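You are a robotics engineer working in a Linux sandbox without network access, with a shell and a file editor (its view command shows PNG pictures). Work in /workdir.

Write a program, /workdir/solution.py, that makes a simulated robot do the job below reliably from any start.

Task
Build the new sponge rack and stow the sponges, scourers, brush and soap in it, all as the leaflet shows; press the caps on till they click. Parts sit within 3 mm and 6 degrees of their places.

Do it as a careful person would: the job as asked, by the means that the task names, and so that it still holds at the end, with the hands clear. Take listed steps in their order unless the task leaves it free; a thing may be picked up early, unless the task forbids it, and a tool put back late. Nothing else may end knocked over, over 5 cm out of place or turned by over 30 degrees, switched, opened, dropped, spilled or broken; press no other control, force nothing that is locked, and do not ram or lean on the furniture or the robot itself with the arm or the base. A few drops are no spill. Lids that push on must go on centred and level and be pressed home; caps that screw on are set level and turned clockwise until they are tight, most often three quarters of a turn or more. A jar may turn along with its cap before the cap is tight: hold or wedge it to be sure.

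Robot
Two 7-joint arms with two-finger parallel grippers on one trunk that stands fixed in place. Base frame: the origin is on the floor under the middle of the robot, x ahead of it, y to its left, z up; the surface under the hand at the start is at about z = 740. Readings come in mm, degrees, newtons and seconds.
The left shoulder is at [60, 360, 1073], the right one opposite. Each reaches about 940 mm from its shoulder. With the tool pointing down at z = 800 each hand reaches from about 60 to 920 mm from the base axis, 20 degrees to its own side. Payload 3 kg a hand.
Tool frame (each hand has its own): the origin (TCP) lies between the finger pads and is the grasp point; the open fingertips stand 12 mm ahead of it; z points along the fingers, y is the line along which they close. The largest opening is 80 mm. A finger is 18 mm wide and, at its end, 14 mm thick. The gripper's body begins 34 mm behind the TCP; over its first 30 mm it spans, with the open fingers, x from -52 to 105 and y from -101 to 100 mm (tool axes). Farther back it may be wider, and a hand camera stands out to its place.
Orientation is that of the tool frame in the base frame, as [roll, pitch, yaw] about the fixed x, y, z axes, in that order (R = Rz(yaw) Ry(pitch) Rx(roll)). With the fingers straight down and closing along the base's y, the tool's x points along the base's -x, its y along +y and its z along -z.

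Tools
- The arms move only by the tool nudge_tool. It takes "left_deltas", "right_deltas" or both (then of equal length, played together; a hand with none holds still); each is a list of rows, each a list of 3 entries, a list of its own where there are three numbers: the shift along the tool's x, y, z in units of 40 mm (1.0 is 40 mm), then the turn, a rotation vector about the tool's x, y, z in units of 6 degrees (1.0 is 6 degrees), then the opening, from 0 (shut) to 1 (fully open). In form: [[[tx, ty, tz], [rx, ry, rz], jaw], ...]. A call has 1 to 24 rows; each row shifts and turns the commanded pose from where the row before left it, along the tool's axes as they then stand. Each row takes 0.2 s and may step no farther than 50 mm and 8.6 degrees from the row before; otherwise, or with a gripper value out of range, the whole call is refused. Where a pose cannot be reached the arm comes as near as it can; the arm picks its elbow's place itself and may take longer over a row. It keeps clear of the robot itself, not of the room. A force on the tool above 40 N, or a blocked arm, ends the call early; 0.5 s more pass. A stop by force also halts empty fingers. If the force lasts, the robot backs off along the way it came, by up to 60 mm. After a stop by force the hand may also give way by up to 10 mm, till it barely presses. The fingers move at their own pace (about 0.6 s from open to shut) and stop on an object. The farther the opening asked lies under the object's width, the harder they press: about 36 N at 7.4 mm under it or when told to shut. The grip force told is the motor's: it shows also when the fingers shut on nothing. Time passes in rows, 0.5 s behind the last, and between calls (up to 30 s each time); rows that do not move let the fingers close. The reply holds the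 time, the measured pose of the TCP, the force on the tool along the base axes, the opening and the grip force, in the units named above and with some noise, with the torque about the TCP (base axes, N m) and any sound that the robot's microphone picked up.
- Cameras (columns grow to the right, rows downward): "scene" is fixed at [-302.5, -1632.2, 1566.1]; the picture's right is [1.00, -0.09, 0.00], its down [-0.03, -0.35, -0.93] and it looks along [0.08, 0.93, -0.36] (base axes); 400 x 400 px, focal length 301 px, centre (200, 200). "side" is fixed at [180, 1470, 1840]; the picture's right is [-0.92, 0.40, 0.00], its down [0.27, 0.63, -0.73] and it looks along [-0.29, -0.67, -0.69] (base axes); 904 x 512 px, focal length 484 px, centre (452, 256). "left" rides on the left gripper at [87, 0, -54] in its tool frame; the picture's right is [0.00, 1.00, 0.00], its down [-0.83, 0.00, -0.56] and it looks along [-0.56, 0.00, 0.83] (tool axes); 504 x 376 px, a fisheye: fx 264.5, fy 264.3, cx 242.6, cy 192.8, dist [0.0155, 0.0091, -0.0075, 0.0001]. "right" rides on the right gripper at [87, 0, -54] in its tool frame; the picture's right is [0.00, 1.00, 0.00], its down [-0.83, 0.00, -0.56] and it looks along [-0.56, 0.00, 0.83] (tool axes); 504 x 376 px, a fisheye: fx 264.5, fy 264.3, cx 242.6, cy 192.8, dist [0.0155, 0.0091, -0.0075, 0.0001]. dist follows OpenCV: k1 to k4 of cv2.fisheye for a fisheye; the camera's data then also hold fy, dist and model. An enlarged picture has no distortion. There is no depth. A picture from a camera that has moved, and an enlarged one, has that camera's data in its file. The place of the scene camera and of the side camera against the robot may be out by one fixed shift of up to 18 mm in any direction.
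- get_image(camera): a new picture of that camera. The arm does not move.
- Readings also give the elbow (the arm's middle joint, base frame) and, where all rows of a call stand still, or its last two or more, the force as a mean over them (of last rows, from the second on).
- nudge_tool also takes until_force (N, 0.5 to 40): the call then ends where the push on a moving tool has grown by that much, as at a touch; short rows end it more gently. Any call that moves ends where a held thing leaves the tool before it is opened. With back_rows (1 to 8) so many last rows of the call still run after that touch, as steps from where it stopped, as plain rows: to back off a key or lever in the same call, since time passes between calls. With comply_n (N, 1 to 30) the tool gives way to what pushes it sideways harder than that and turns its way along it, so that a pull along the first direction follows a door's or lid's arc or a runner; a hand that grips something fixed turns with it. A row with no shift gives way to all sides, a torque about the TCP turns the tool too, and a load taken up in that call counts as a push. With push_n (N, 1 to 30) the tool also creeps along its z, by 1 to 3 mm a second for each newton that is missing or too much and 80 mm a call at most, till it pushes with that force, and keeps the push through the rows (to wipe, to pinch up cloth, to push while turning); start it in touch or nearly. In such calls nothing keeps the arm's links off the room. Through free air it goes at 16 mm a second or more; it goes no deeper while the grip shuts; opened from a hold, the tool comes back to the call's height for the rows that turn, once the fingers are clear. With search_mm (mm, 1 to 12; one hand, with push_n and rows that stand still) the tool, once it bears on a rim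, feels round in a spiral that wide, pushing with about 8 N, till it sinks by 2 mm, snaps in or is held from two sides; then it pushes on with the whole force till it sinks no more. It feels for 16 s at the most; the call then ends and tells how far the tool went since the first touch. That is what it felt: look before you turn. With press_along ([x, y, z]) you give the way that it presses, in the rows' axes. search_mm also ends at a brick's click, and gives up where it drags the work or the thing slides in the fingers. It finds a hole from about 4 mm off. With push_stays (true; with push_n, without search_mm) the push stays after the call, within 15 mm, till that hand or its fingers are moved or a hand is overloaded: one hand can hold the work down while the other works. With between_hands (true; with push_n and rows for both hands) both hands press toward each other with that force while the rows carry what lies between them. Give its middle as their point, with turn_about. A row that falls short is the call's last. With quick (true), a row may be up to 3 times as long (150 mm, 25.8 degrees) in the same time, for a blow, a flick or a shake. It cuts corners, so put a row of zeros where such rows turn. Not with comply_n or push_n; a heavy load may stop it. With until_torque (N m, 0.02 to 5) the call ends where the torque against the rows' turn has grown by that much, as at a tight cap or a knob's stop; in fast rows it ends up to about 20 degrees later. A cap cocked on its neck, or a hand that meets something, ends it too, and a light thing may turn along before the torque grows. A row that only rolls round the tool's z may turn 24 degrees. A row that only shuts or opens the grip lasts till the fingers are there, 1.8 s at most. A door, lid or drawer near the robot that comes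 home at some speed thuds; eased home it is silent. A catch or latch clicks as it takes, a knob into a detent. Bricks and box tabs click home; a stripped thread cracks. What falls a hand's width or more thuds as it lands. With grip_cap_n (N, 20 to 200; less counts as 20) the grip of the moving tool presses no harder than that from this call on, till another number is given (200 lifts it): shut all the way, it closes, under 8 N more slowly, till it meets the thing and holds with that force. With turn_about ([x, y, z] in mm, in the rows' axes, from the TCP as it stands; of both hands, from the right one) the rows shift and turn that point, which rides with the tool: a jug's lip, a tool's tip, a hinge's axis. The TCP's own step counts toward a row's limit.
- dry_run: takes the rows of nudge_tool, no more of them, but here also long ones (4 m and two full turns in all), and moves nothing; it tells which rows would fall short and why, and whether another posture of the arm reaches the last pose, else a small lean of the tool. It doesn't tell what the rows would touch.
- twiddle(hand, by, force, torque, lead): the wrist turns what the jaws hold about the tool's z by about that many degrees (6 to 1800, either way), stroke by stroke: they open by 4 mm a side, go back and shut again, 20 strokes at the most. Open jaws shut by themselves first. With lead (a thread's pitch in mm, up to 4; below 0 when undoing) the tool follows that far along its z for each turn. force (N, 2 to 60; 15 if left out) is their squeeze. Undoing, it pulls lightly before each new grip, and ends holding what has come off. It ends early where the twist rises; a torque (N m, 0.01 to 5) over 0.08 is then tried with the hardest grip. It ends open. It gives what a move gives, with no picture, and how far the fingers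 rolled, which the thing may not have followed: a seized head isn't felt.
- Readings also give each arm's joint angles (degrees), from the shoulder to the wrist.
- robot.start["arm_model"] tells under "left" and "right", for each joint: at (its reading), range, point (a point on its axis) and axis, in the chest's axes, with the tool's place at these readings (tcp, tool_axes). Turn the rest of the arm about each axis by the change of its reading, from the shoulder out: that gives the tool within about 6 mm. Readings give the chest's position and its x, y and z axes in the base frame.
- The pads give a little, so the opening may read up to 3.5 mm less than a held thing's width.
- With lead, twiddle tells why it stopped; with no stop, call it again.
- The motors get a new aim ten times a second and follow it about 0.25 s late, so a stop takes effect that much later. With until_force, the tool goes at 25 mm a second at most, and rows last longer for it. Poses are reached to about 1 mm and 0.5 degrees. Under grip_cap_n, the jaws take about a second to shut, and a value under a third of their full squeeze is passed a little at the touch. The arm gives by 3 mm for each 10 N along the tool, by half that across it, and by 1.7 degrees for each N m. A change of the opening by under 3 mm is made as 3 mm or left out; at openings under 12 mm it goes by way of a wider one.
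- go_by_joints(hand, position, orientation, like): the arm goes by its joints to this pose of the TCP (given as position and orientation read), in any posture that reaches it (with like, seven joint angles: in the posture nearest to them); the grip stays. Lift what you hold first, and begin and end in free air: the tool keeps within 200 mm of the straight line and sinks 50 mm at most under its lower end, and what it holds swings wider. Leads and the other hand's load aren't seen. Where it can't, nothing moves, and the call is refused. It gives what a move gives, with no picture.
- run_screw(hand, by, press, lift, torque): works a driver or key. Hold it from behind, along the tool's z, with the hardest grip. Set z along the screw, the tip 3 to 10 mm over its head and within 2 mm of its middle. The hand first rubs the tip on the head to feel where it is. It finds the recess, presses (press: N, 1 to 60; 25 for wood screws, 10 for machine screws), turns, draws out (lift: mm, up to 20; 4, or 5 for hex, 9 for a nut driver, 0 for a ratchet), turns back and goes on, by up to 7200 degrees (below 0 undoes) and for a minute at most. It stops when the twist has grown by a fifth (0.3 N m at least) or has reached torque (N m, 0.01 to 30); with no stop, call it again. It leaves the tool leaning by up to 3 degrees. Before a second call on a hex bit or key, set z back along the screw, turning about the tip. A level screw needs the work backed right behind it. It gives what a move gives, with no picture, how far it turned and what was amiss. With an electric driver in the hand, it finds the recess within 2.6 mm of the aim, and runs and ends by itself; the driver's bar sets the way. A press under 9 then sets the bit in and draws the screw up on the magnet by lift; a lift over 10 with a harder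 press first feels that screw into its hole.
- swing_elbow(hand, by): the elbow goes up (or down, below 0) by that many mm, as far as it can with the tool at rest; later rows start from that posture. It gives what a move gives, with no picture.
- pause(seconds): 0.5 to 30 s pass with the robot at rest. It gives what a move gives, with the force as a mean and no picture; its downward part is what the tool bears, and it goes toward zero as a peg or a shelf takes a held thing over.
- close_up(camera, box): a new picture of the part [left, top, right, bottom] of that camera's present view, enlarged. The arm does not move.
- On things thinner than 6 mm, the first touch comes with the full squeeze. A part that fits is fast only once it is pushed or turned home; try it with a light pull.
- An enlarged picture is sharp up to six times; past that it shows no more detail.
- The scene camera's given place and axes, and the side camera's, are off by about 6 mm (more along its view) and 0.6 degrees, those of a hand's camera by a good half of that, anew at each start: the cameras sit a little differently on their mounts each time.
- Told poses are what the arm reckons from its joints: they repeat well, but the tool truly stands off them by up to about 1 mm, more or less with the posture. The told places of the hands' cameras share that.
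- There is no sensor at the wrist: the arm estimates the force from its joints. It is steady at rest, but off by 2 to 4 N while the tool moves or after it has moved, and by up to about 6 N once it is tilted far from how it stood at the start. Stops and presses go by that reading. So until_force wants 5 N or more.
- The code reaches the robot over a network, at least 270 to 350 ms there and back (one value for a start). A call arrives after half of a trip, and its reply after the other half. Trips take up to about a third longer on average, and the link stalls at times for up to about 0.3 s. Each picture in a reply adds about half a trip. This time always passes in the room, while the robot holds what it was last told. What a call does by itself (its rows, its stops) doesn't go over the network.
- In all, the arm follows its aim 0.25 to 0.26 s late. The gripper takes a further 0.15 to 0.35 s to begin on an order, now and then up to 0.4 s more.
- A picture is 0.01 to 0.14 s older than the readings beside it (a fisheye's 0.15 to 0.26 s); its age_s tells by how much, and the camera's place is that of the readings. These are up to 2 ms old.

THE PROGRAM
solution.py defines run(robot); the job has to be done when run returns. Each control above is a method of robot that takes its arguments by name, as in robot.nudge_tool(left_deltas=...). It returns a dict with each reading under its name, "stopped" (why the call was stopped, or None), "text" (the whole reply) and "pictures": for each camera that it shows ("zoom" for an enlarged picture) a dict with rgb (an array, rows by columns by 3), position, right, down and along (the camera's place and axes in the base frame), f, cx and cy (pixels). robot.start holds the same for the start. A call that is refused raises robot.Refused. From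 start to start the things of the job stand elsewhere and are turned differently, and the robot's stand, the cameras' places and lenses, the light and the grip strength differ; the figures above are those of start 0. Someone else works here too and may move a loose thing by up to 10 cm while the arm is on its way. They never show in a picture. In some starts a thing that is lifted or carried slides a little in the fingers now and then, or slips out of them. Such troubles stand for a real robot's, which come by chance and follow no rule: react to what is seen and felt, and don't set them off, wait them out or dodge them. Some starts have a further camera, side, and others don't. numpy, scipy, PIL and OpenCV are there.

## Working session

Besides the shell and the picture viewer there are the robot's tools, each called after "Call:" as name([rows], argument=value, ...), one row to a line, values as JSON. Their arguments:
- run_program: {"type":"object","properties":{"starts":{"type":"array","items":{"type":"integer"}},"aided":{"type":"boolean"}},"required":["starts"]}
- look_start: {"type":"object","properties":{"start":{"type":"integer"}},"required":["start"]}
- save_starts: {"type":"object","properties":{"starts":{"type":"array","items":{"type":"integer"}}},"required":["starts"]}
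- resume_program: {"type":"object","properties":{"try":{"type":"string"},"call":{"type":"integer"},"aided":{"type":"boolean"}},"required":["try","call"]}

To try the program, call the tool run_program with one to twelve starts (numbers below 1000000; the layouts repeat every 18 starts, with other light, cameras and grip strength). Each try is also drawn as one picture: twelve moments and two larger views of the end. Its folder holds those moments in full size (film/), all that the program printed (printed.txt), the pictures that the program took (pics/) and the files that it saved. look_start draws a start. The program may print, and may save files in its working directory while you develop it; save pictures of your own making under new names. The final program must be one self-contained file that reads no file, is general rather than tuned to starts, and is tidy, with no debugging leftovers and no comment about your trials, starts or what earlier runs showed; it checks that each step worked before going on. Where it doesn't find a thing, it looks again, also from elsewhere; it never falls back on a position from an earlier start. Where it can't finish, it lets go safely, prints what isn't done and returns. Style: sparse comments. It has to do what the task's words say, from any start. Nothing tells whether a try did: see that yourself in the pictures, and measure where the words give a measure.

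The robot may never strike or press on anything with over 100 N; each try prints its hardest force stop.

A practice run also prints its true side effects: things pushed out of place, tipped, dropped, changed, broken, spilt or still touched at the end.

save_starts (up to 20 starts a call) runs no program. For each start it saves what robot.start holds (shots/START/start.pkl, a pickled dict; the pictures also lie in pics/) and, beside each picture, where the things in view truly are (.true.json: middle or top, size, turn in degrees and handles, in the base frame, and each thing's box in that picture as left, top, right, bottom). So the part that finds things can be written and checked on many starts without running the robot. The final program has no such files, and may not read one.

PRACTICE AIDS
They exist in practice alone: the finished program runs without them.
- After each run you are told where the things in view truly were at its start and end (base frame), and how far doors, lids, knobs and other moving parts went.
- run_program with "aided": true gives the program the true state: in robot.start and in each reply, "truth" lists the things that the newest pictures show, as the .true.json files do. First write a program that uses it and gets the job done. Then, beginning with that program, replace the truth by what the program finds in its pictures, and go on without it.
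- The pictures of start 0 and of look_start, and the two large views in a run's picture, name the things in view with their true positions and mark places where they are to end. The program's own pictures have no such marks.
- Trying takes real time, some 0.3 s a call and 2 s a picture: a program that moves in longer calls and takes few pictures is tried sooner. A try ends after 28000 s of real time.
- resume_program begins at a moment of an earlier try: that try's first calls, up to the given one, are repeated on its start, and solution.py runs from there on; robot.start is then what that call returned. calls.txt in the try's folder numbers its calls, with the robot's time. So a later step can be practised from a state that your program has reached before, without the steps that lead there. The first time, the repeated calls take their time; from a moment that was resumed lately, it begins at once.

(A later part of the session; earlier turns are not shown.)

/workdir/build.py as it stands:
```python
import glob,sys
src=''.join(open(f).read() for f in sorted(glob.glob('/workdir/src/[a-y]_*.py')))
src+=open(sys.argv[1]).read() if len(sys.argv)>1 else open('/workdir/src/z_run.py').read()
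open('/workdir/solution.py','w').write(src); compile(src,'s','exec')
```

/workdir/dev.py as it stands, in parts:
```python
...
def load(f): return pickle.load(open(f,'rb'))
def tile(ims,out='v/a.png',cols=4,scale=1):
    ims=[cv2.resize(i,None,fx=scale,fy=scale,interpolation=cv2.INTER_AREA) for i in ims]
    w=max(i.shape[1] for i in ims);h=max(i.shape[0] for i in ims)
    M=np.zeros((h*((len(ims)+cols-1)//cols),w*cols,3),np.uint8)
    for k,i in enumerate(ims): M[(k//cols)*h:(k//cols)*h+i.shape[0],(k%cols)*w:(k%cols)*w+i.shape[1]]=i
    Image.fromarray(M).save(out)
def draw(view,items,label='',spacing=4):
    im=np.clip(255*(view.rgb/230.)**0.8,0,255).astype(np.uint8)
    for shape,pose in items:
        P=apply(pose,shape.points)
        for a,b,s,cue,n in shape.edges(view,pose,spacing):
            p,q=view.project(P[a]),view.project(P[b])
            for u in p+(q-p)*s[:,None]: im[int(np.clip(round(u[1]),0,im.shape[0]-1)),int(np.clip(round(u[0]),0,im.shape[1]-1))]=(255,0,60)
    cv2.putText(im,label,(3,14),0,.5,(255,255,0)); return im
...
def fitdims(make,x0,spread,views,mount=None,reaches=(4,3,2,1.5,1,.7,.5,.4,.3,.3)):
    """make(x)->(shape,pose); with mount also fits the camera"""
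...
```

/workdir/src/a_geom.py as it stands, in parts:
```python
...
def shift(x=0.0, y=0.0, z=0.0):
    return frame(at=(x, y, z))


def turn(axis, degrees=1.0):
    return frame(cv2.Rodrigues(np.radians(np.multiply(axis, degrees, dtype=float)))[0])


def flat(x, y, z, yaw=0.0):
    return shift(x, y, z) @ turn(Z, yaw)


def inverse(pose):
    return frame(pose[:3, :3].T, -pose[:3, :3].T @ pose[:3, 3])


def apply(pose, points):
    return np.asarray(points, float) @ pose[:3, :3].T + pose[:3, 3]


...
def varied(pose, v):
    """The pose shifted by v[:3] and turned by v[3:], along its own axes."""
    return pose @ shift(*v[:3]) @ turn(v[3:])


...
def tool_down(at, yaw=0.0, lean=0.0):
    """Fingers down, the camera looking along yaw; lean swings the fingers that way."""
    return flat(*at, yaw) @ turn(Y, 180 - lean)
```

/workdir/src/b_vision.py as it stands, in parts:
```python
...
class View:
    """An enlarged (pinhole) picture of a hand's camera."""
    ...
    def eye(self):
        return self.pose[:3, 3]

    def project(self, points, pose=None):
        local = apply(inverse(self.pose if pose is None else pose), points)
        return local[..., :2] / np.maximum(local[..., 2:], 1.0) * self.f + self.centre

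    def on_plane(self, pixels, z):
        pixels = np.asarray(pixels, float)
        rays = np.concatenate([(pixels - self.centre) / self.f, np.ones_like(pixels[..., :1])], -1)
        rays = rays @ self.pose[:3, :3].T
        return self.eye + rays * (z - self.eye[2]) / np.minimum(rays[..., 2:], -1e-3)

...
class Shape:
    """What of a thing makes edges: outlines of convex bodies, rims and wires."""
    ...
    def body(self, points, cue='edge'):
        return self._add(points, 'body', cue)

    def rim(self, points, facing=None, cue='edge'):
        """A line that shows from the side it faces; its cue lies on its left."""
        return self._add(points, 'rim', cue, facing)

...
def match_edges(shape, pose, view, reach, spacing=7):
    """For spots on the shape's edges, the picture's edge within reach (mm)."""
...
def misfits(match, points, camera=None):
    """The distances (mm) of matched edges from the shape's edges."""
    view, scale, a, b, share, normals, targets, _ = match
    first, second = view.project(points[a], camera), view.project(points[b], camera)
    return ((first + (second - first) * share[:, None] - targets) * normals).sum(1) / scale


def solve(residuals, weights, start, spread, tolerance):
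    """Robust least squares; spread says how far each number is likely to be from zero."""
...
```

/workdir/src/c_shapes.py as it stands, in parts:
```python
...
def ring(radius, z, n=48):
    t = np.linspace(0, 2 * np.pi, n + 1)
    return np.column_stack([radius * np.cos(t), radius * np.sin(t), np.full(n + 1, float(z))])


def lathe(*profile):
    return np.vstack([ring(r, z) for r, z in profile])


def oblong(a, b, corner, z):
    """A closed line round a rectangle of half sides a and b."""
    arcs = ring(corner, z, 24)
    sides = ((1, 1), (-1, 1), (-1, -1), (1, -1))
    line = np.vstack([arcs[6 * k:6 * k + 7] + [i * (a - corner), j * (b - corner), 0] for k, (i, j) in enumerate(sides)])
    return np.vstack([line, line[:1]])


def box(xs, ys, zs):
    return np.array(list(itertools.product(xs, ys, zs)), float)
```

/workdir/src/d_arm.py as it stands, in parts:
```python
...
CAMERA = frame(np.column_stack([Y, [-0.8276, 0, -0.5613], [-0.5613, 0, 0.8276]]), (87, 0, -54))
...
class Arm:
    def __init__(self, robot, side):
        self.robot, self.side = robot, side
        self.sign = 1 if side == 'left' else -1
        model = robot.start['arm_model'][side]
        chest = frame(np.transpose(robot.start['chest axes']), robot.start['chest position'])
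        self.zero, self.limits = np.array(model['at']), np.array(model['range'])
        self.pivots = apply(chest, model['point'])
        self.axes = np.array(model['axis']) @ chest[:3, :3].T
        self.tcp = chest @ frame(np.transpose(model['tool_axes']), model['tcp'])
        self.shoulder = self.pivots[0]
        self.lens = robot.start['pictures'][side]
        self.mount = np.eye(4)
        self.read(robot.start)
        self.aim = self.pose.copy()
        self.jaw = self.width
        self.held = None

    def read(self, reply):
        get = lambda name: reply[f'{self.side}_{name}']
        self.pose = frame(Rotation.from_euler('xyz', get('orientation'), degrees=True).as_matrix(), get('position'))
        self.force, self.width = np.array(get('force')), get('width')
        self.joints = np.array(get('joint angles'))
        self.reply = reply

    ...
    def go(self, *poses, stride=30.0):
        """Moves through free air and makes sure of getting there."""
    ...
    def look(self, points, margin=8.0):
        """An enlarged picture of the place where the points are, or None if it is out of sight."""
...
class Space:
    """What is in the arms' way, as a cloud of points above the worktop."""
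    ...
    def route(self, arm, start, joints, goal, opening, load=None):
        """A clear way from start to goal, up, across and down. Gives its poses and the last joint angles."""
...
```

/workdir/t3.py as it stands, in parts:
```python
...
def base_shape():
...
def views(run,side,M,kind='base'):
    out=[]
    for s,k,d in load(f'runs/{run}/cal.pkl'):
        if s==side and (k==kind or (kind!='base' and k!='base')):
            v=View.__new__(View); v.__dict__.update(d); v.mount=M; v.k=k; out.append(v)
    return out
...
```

View /workdir/v/a.png

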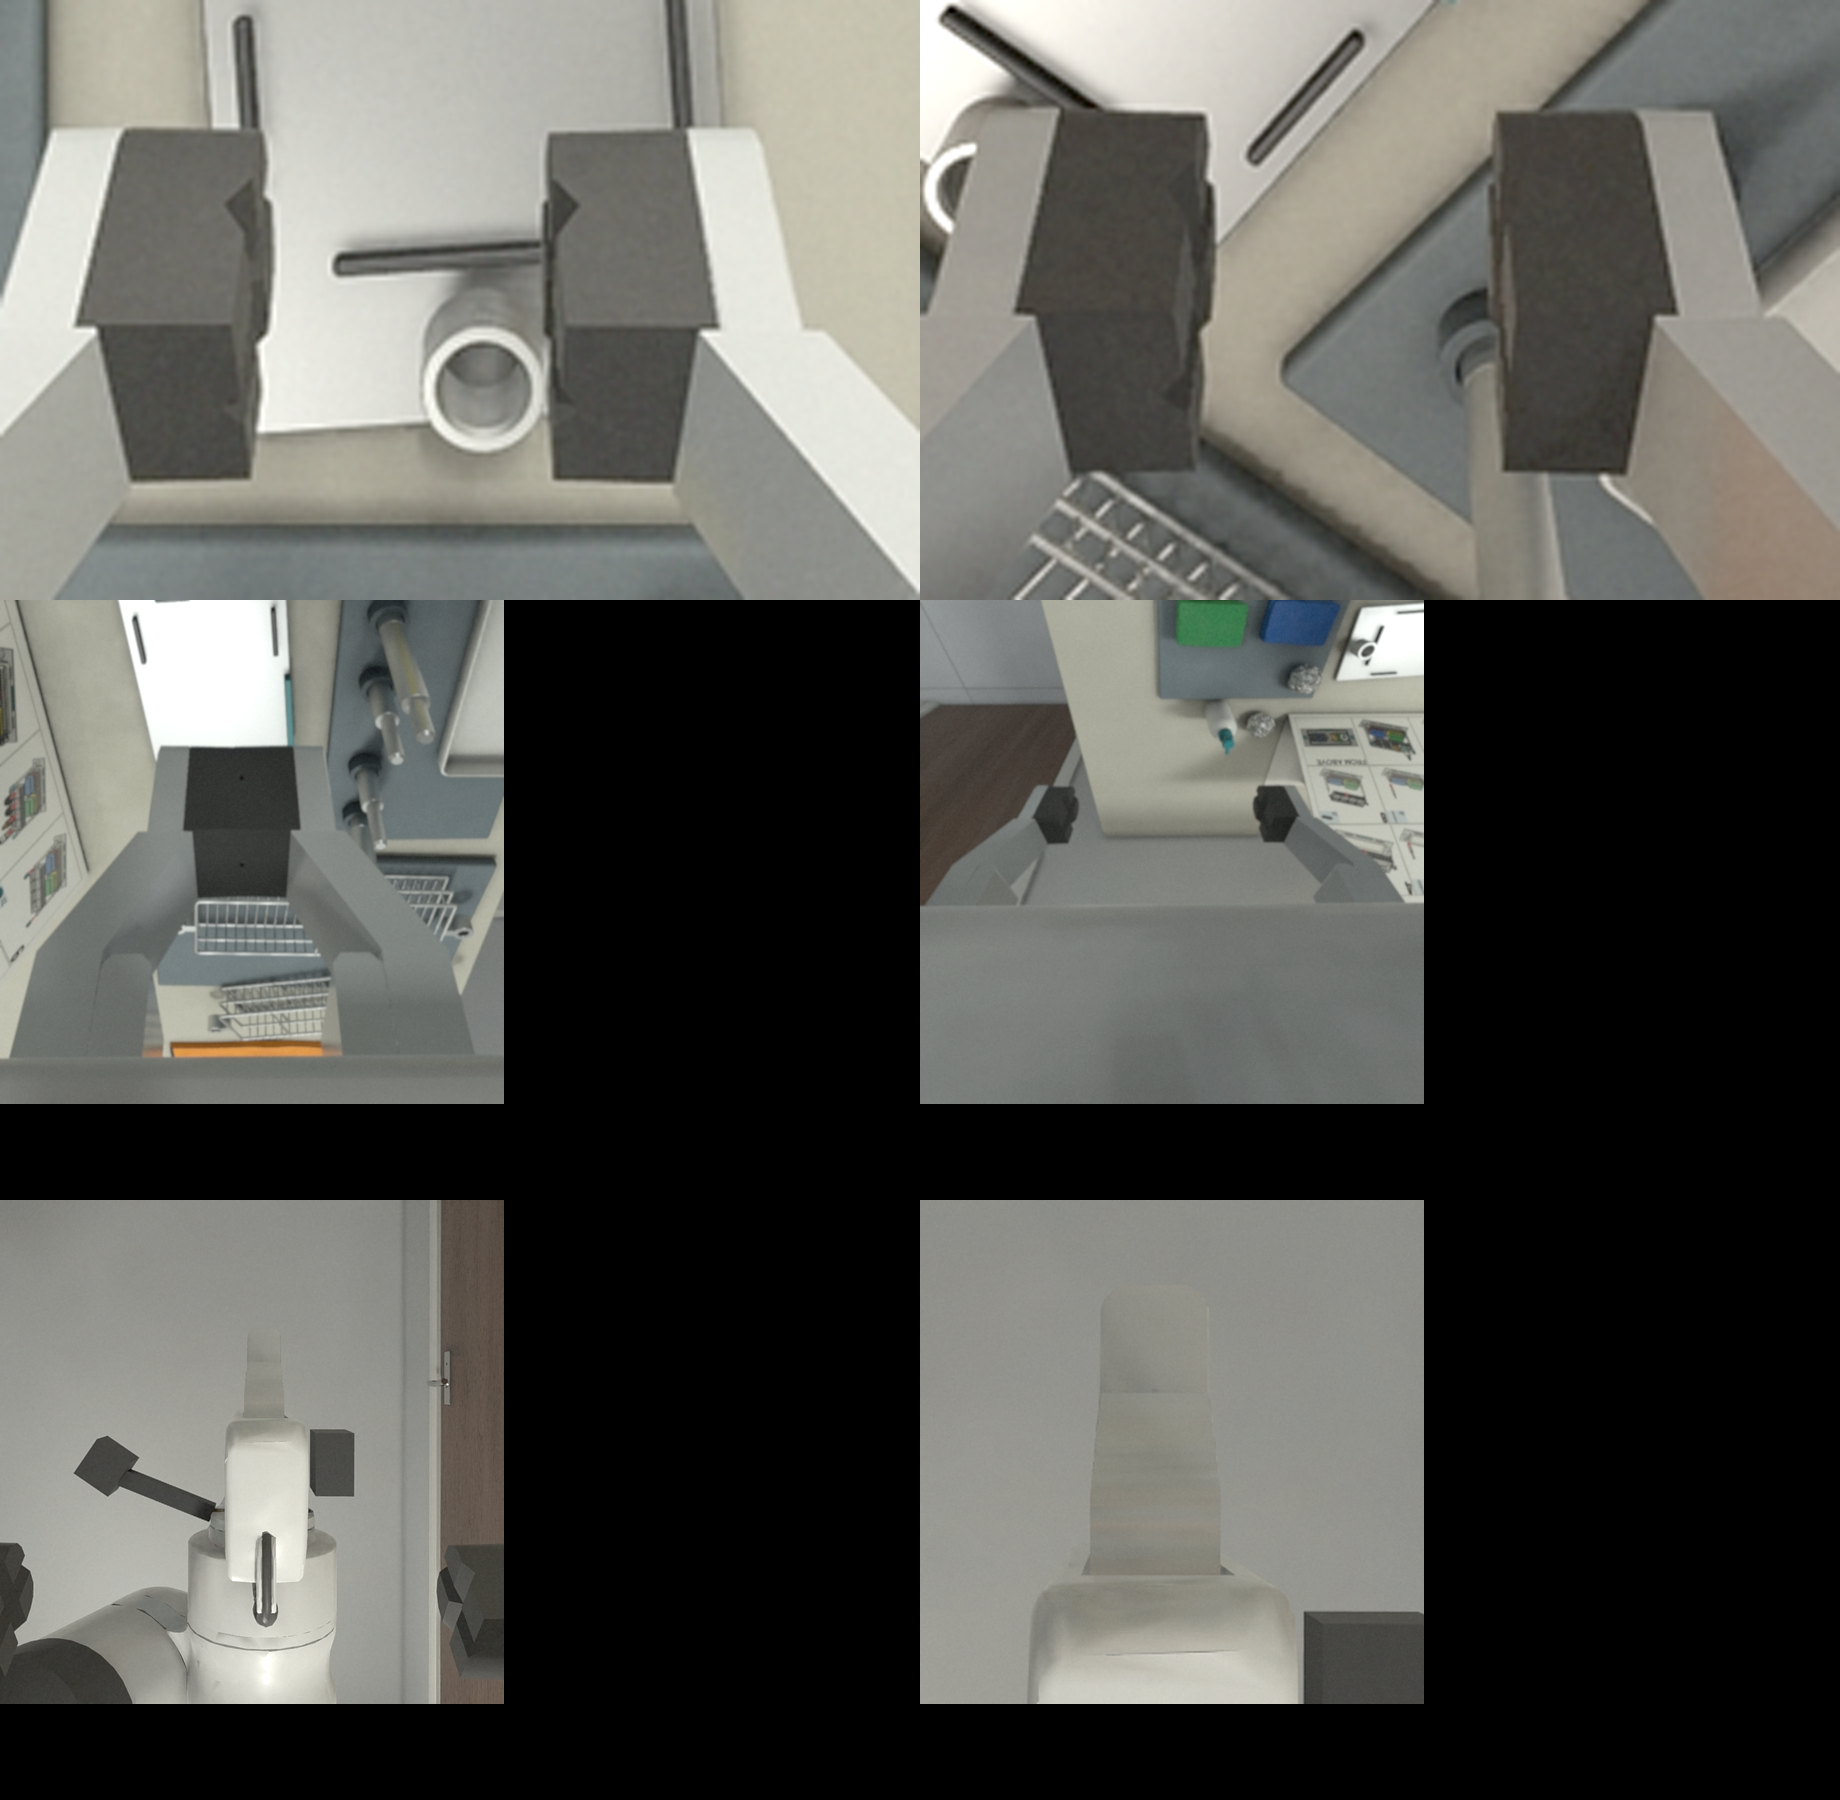

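```bash
cd /workdir; cat > t4.py <<'E'
exec(open('t3.py').read().split("if __name__")[0])
def pads(w,d):
    a,t,z0,z1,g=d; s=Shape()
    for i in(1,-1): s.body(box((-a,a),(i*(w/2+g),i*(w/2+t)),(z0,z1)),'dark')
    return s
sets=[('009_start0','left',[568.84,144.58,-86.13],[3.39,0.15,-7.18,-0.03,0.04,-0.28]),('009_start0','right',[568.54,143.57,-86.19],[-0.74,2.34,-9.23,-0.55,0.28,0.16]),('009_start13','left',[630.14,113.11,-88.94],[ 1.04,-3.03,-9.98,-0.35,0.08,-0.18]),('009_start13','right',[629.82,113.32,-88.71],[ 0.26,2.82,-3.95,-0.26,-0.25,-0.26])]
S=base_shape()
def joint(focal,padfree):
    d0=np.array([9,8,-6,12,0.])
    x0=np.concatenate([d0]+[np.r_[b,m,0] for r,s,b,m in sets]); v=np.zeros(len(x0))
    VV=[]
    for r,s,b,m in sets:
        M=np.eye(4); VV.append((M,views(r,s,M),views(r,s,M,'f')))
        for w in VV[-1][1]+VV[-1][2]: w.f0=w.f
        for w in VV[-1][2]: w.free[:]=1; w.k=round(w.k,-1)
    def setup(x):
        for k,(M,B,F) in enumerate(VV):
            y=x[5+10*k:15+10*k]; M[:]=varied(np.eye(4),y[3:9])
            for w in B+F: w.f=w.f0*(1+y[9]/100)
            for w in B: yield w,S,flat(y[0],y[1],740,y[2]),1
            for w in F: yield w,pads(w.k,x[:5]),w.told@inverse(CAMERA),5
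    for near in (4,4,3,3,2,2,1.5,1,.7,.5,.4,.4):
        ms=[match_edges(s,p,w,near if k>1 else min(near,1.5),6 if k==1 else 3) for w,s,p,k in setup(x0+v)]
        W=np.concatenate([m[-1]*k[3] for m,k in zip(ms,setup(x0+v))])
        res=lambda u: np.concatenate([misfits(m,apply(p,s.points)) for m,(w,s,p,k) in zip(ms,setup(x0+u))])
        v=solve(res,W,v,padfree+[5,5,2,4,4,4,.5,.5,.5,focal]*4,near/2)
    x=x0+v; print(x[:5].round(2)); print(x[5:].reshape(4,10).round(2)); r=res(v); print(np.mean(W*(abs(r)<.3))/W.mean())
    return [draw(w,[(s,p)])[100:300,50:450] for w,s,p,k in setup(x) if k>1]
np.set_printoptions(suppress=True)
joint(0,[1,1,1,1,1]); ims=joint(1,[1,1,1,1,1]); joint(1,[0,1,0,0,1]);joint(0,[0,1,0,0,1])
tile(ims,cols=2,scale=1.5)
E
time python t4.py
```

```text
[ 9.26  9.81 -5.88  8.83  0.51]
[[568.83 144.59 -86.09   2.71   0.51  -7.19   0.03   0.16  -0.28   0.  ]
 [568.45 143.9  -86.19   0.25   0.34  -8.36  -0.88   0.14   0.23   0.  ]
 [630.12 113.09 -88.87   1.69  -3.6  -10.01  -0.45  -0.04  -0.27   0.  ]
 [629.69 113.39 -89.07   2.32   1.86  -3.79  -0.43  -0.6    0.     0.  ]]
0.5532489
[ 9.52  9.56 -5.23  8.91  0.48]
[[568.81 144.57 -86.17   2.75   0.55  -5.68   0.04   0.14  -0.21  -0.51]
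 [568.44 143.87 -86.17   0.16   0.71  -6.11  -0.81   0.17   0.19  -0.88]
 [630.11 113.08 -88.85   1.64  -3.63  -8.8   -0.44  -0.03  -0.28  -0.37]
 [629.75 113.44 -89.09   2.32   1.97  -2.18  -0.41  -0.61   0.01  -0.47]]
0.560562
[ 9.    9.53 -6.   12.    0.54]
[[568.78 144.55 -86.24   2.82   1.31  -5.49   0.16   0.12  -0.13  -0.59]
 [568.47 143.78 -86.31   0.3    1.7   -5.74  -0.64   0.13   0.27  -1.07]
 [630.19 113.11 -88.94   1.71  -2.82  -8.64  -0.31  -0.03  -0.2   -0.46]
 [629.71 113.32 -88.93   2.13   2.83  -1.99  -0.24  -0.55  -0.12  -0.67]]
0.5589629
[ 9.    9.83 -6.   12.    0.63]
[[568.83 144.6  -86.05   2.67   0.53  -7.13   0.03   0.16  -0.32   0.  ]
 [568.45 143.91 -86.24   0.31   0.45  -8.36  -0.86   0.13   0.26   0.  ]
 [630.13 113.09 -88.92   1.75  -3.52  -9.96  -0.43  -0.04  -0.22   0.  ]
 [629.68 113.34 -88.76   2.07   1.92  -3.76  -0.41  -0.54  -0.27   0.  ]]
0.53989255
real	0m22.311s
user	0m27.799s
sys	0m0.626s
```

View /workdir/v/a.png

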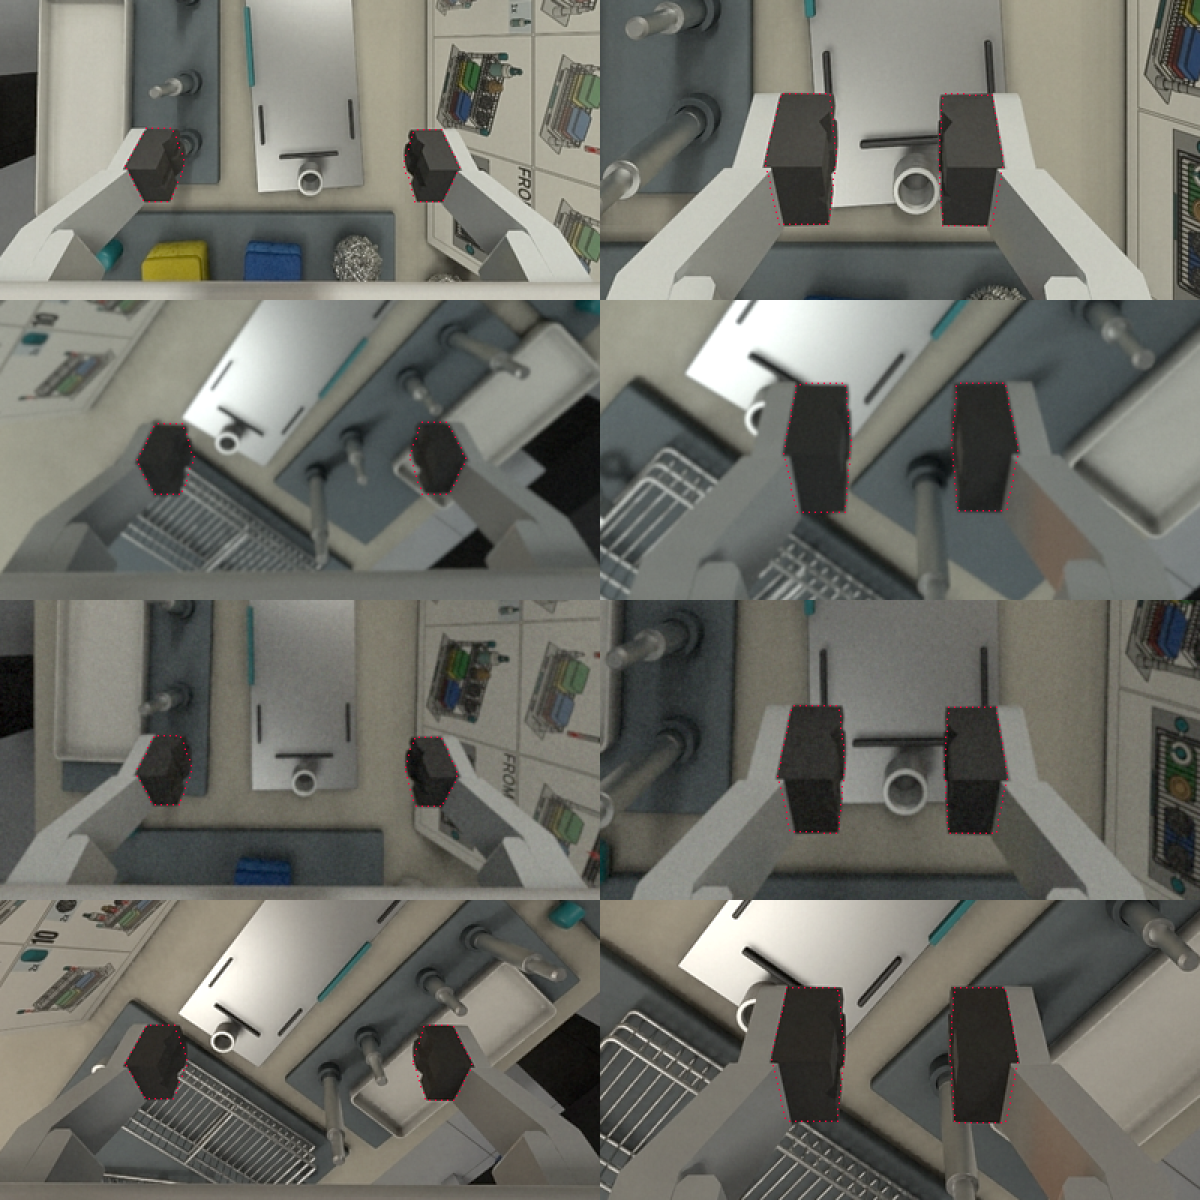

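```bash
cd /workdir; cat > /tmp/a.py <<'E'
exec(open('dev.py').read())
ims=[]
for n in '005_start0/cap1 005_start0/cap2 007_start0/cap1 007_start0/cap2 005_start0/brush 005_start0/soap 007_start0/soap 005_start0/scour 007_start0/scour 005_start0/sponge 005_start0/sb1 005_start0/bb'.split(): 
    p=load(f'runs/{n}.pkl'); im=np.clip(255*(p['rgb']/200.)**0.7,0,255).astype(np.uint8); cv2.putText(im,n,(3,14),0,.5,(255,255,0)); ims.append(im); print(n,p['position'],np.round(p['along'],2),p['f'])
tile(ims,cols=4)
E
python /tmp/a.py
```

```text
005_start0/cap1 [ 399.8 -169.2 1058.7] [-0. -0. -1.] 1880.1
005_start0/cap2 [ 399.8 -169.2 1058.7] [-0. -0. -1.] 1880.1
007_start0/cap1 [ 379.2 -268.3  959.1] [ 0.  0. -1.] 1880.1
007_start0/cap2 [256.2 -70.8 922.8] [ 0.57  0.   -0.82] 1880.1
005_start0/brush [ 399.8 -169.2 1058.7] [-0. -0. -1.] 1471.8
005_start0/soap [ 497.8 -148.6  941.5] [ 0.71 -0.   -0.7 ] 798.4
007_start0/soap [ 502.8 -295.2  937.8] [ 0.71  0.41 -0.57] 1019.0
005_start0/scour [ 497.8 -148.6  941.5] [ 0.71 -0.   -0.7 ] 1185.8
007_start0/scour [ 502.8 -295.1  937.7] [ 0.71  0.41 -0.57] 1880.1
005_start0/sponge [ 497.8 -148.6  941.5] [ 0.71 -0.   -0.7 ] 482.7
005_start0/sb1 [ 480.6  394.7 1093.9] [ 0. -0. -1.] 1395.0
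005_start0/bb [ 457.8  588.7 1094.3] [ 0.  0. -1.] 441.2
```

View /workdir/v/a.png

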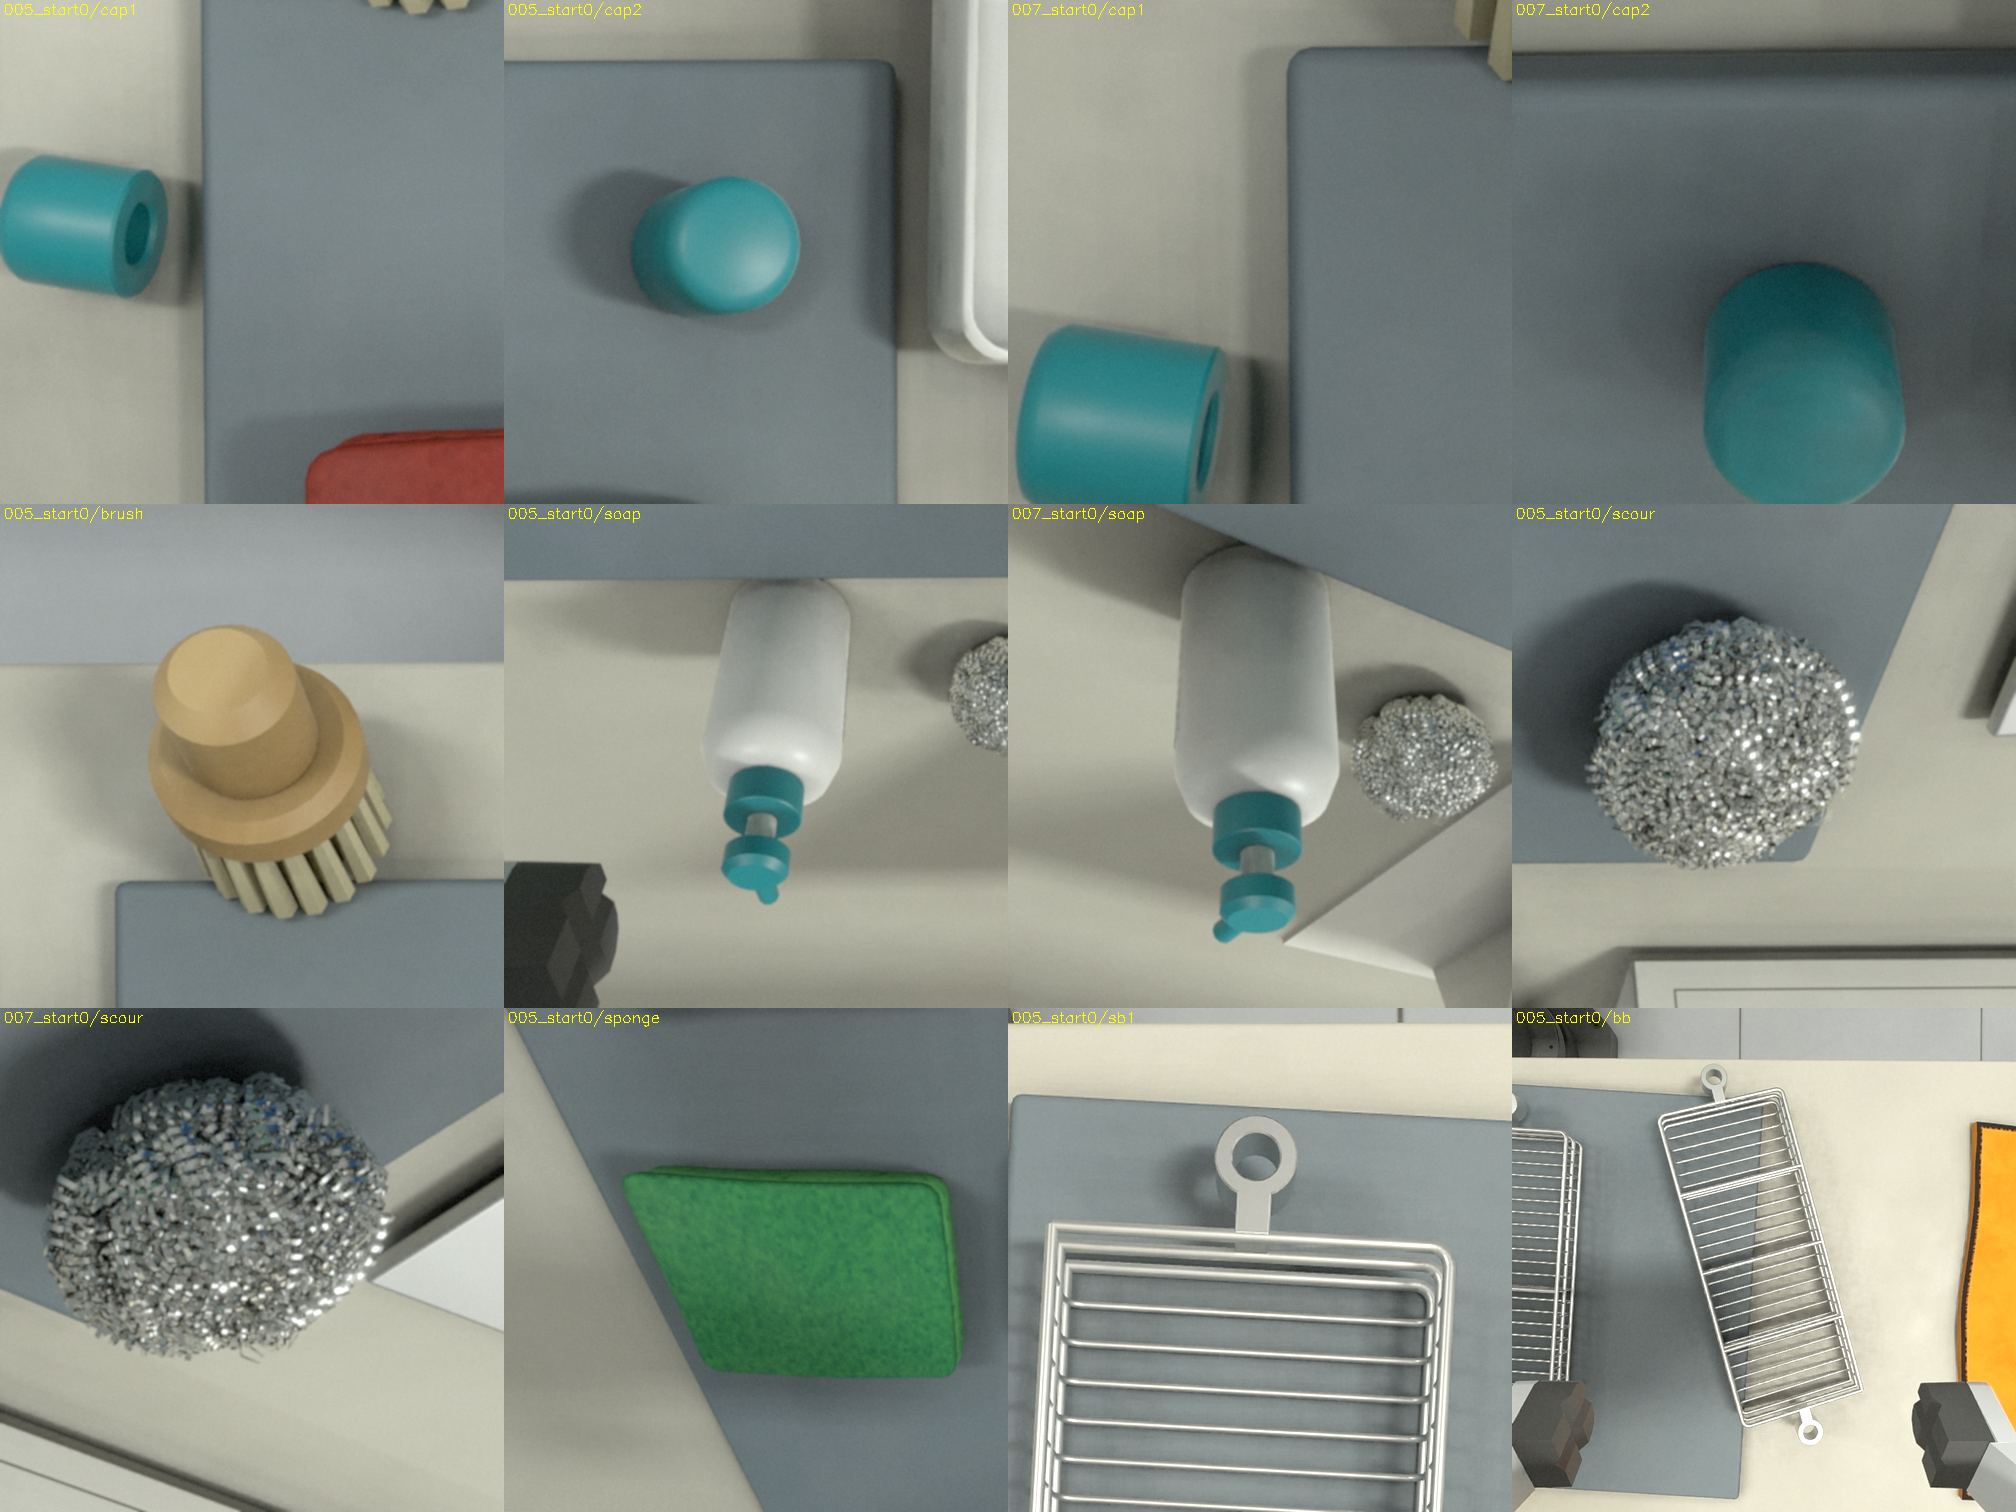

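```bash
cd /workdir; cat > t5.py <<'E'
exec(open('dev.py').read())
np.set_printoptions(suppress=True)
M=varied(np.eye(4),[0.25,0.34,-8.36,-0.88,0.14,0.23])
VV=lambda ns,M=M:[View(load(f'runs/{f}.pkl'),M) for f in ns.split()]
ims=[]
def crop(v,item,label=''):
    im=draw(v,[item],label); u=v.project(apply(item[1],item[0].points)); lo=np.clip(u.min(0)-20,0,503).astype(int); hi=np.clip(u.max(0)+20,0,503).astype(int)
    c=im[lo[1]:hi[1],lo[0]:hi[0]]; k=380/max(c.shape[:2]); return cv2.resize(c,None,fx=k,fy=k)
def capS(r,h,c1,c2,c0): return Shape().body(lathe((r-c0,0),(r,c0),(r,h-c2),(r-c1*.3,h-c2*.3),(r-c1,h)),'teal')
def cap(x): return capS(*x[2:7]),flat(x[0],x[1],750)
V=VV('005_start0/cap2 007_start0/cap2 006_start0/R1 006_start0/R2')
p=V[0].on_plane([210,245],760); print(p)
x=fitdims(cap,[p[0],p[1],10.3,20,2.5,3,.5],[3,3,1,2,1,1,.3],V,reaches=(4,4,3,2,1.5,1,.7,.5,.4,.3)); print('cap',x.round(2)); ims+=[crop(v,cap(x)) for v in V[:2]]
def cap2(x): return capS(*x[3:8]).rim(ring(x[8],0)[::-1],-Z),flat(x[0],x[1],740+x[3],x[2])@turn(Y,90)@shift(z=-10)
V=VV('005_start0/cap1 007_start0/cap1 006_start0/R1 006_start0/R2')
p=V[0].on_plane([75,225],750); print(p)
x=fitdims(cap2,[p[0],p[1],-98,10.3,20,2.5,3,.5,5],[3,3,10,1,2,1,1,.3,.5],V,reaches=(4,4,3,2,1.5,1,.7,.5,.4,.3)); print('cap',x.round(2)); ims+=[crop(v,cap2(x)) for v in V[:2]]
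def soap(x):
    px,py,yaw,r,h1,h2,r2,h3,r3,h4,h5,sl,sz=x
    s=Shape().body(lathe((r-2,0),(r,2),(r,h1),(r-2,h1+5),(r2+2,h2)),'edge').body(lathe((r2,h2),(r2,h3)),'teal').body(lathe((r3,h4),(r3,h5-3),(r3-2,h5)),'teal')
    s.body(np.vstack([ring(2.7,t,12)[:,[0,2,1]]+[0,0,z] for t,z in((-5,sz+1),(-sl,sz))]),'teal')
    return s,flat(px,py,740,yaw)
V=VV('005_start0/soap 007_start0/soap 006_start0/R1')
x=fitdims(soap,[688,-190,93,21,62,74,10.7,86,8.5,94,103,20,98],[1,1,2,.5,4,4,1,4,1,4,1,3,3],V,reaches=(5,4,4,3,2,1.5,1,.7,.5,.4,.3)); print('soap',x.round(2)); ims+=[crop(v,soap(x)) for v in V]
def brush(x):
    px,py,pz,a,b,rd,z1,z2,z3,rk,rk2,zk,rt,rb=x
    s=Shape().body(lathe((rd,z1),(rd,z2),(rd-3,z3)),'wood').body(lathe((rk,z3),(rk2,zk),(rt,56)),'wood').rim(ring(rt,56),Z).body(lathe((rb,0),(rb-2,z1)),None)
    return s,shift(px,py,pz)@turn([a,b,0])@shift(z=-28)
V=VV('005_start0/brush 006_start0/R1 006_start0/R2')
x=fitdims(brush,[326,-251,773,0,-18,21,22,28,31,11.5,12.5,51,9,20],[1,1,1,5,5,.5,3,3,3,1,1,2,1,0],V,reaches=(5,4,4,3,2,1.5,1,.7,.5,.4,.3)); print('brush',x.round(2)); ims+=[crop(v,brush(x)) for v in V]
def sponge(x):
    px,py,yaw,a,b,c,a2,b2,h=x
    return Shape().body(np.vstack([oblong(a-2,b-2,c,0),oblong(a,b,c,2),oblong(a,b,c,h-8),oblong(a2,b2,c,h)]),'green'),flat(px,py,750,yaw)
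V=VV('005_start0/sponge 006_start0/R1 006_start0/R2')
x=fitdims(sponge,[540,-220,-92,43.5,26.5,5,43,26,28],[1,1,1,1,1,2,1,1,1],V,reaches=(4,3,2,1.5,1,.7,.5,.4,.3)); print('sponge',x.round(2)); ims+=[crop(v,sponge(x)) for v in V]
def scour(x):
    px,py,r,h,c=x
    t=np.radians(np.arange(-90,91,15))
    return Shape().body(lathe(*zip(r-c+c*np.cos(t),h/2+h/2*np.sin(t))),'grain'),flat(px,py,750)
V=VV('005_start0/scour 007_start0/scour 006_start0/R1')
x=fitdims(scour,[622,-66,22,34,16],[1,1,1,1,3],V,reaches=(4,3,2,1.5,1,1,1)); print('scour',x.round(2)); ims+=[crop(v,scour(x)) for v in V]
tile(ims,cols=5)
E
python t5.py
```

```text
[377.14855596 -65.11085687 760.        ]
rms 0.339 inl 0.61 mount [0. 0. 0. 0. 0. 0.]
cap [377.51 -64.41  10.87  18.68   2.67   3.14   0.49]
[ 388.88701353 -311.2132731   750.        ]
rms 0.31 inl 0.63 mount [0. 0. 0. 0. 0. 0.]
cap [ 388.89 -309.74  -99.6    10.61   19.59    2.48    2.94    0.49    5.  ]
rms 0.343 inl 0.69 mount [0. 0. 0. 0. 0. 0.]
soap [ 687.03 -189.63   92.99   21.16   61.94   74.72   10.66   84.1     8.53
   94.55  102.75   19.51   97.43]
rms 0.389 inl 0.56 mount [0. 0. 0. 0. 0. 0.]
brush [ 325.58 -251.54  773.3     0.79  -19.8    20.96   22.32   28.22   30.99
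   11.52   12.99   52.08    9.05   20.  ]
rms 0.936 inl 0.42 mount [0. 0. 0. 0. 0. 0.]
sponge [ 539.08 -219.45  -91.79   43.73   27.27    5.13   42.61   25.7    27.61]
rms 0.735 inl 0.21 mount [0. 0. 0. 0. 0. 0.]
scour [621.24 -66.03  22.57  33.77  15.37]
```

View /workdir/v/a.png

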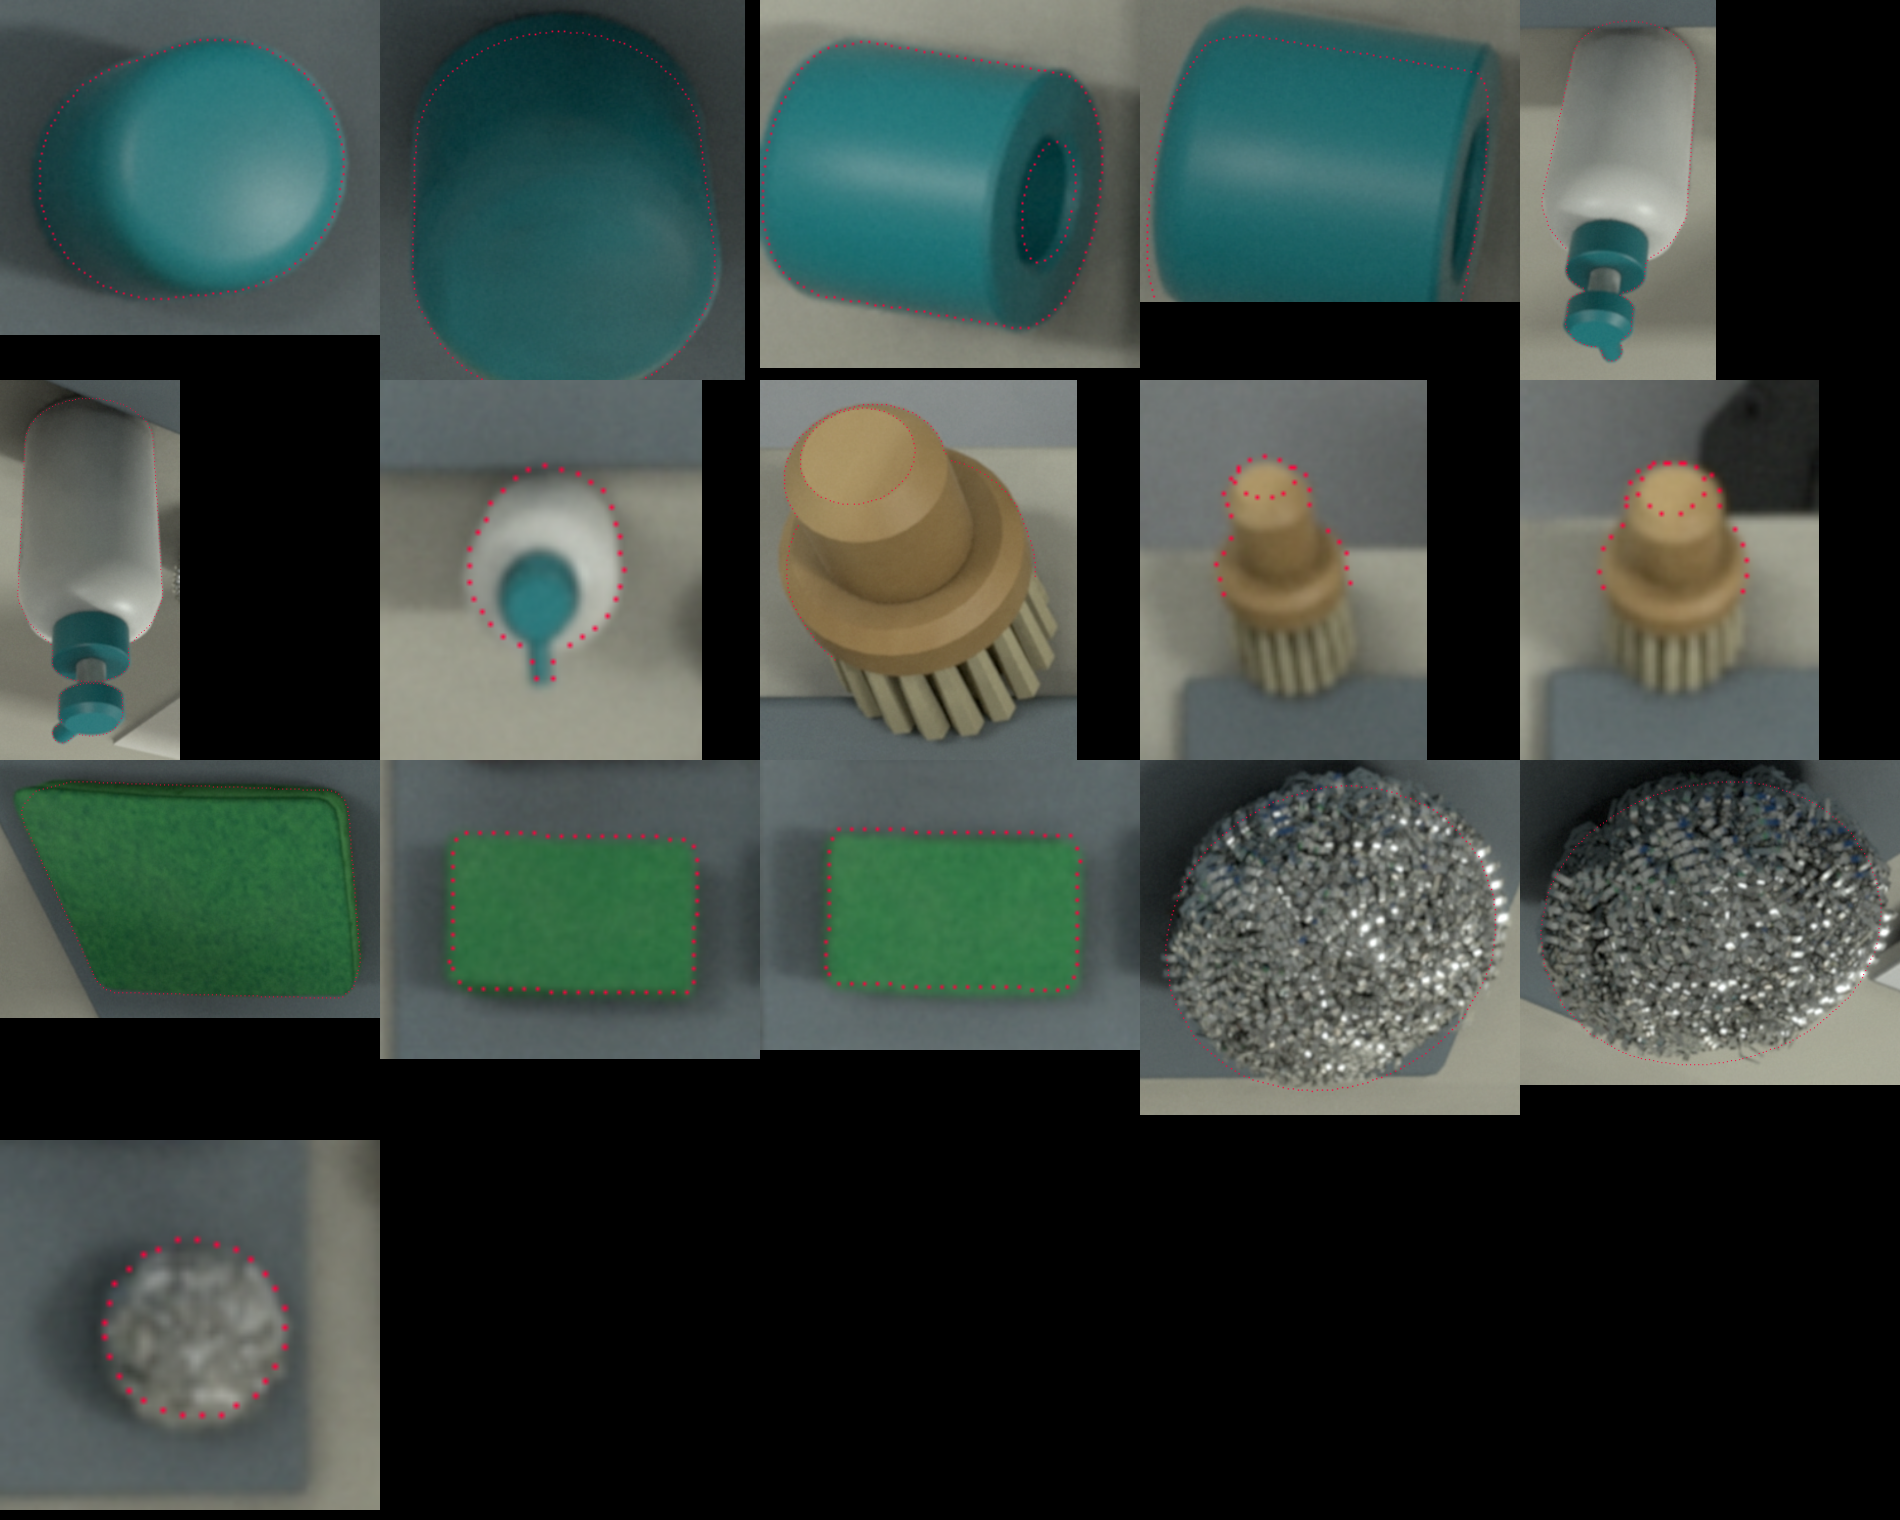

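```bash
cd /workdir; cat > ex/e2.py <<'E'
import pickle
def run(robot):
    L,R=Arm(robot,'left'),Arm(robot,'right')
    b=np.array([t for t in robot.start['truth'] if t['name']=='rack base'][0]['centre'])
    S=Space([b+box(np.arange(130,330,20),np.arange(-190,190,20),np.arange(0,240,20))])
    def goto(a,g):
        r=S.route(a,a.aim,a.joints,g,80)
        if r is None: print('no route'); return False
        a.go(*r[0]); return True
    out=[]
    c=b+[200,0,110]
    for a,o in((L,R),(R,L)):
        goto(o,tool_down((340,o.sign*600,1100),o.sign*40))
        for yaw,el,d in((0,50,450),(-a.sign*60,45,480),(-a.sign*90,40,480)):
            T=tool_down((0,0,0),yaw,90-el-34.15); k=T@CAMERA
            T[:3,3]=c-k[:3,2]*d-k[:3,3]
            if goto(a,T):
                v=a.look(c+box((-110,130),(-200,200),(-120,130)))
                if v: v.mount=None; out.append((a.side,'base',v.__dict__))
    pickle.dump(out,open('cal.pkl','wb'))
E
python build.py ex/e2.py
```

```text
(no output)
```

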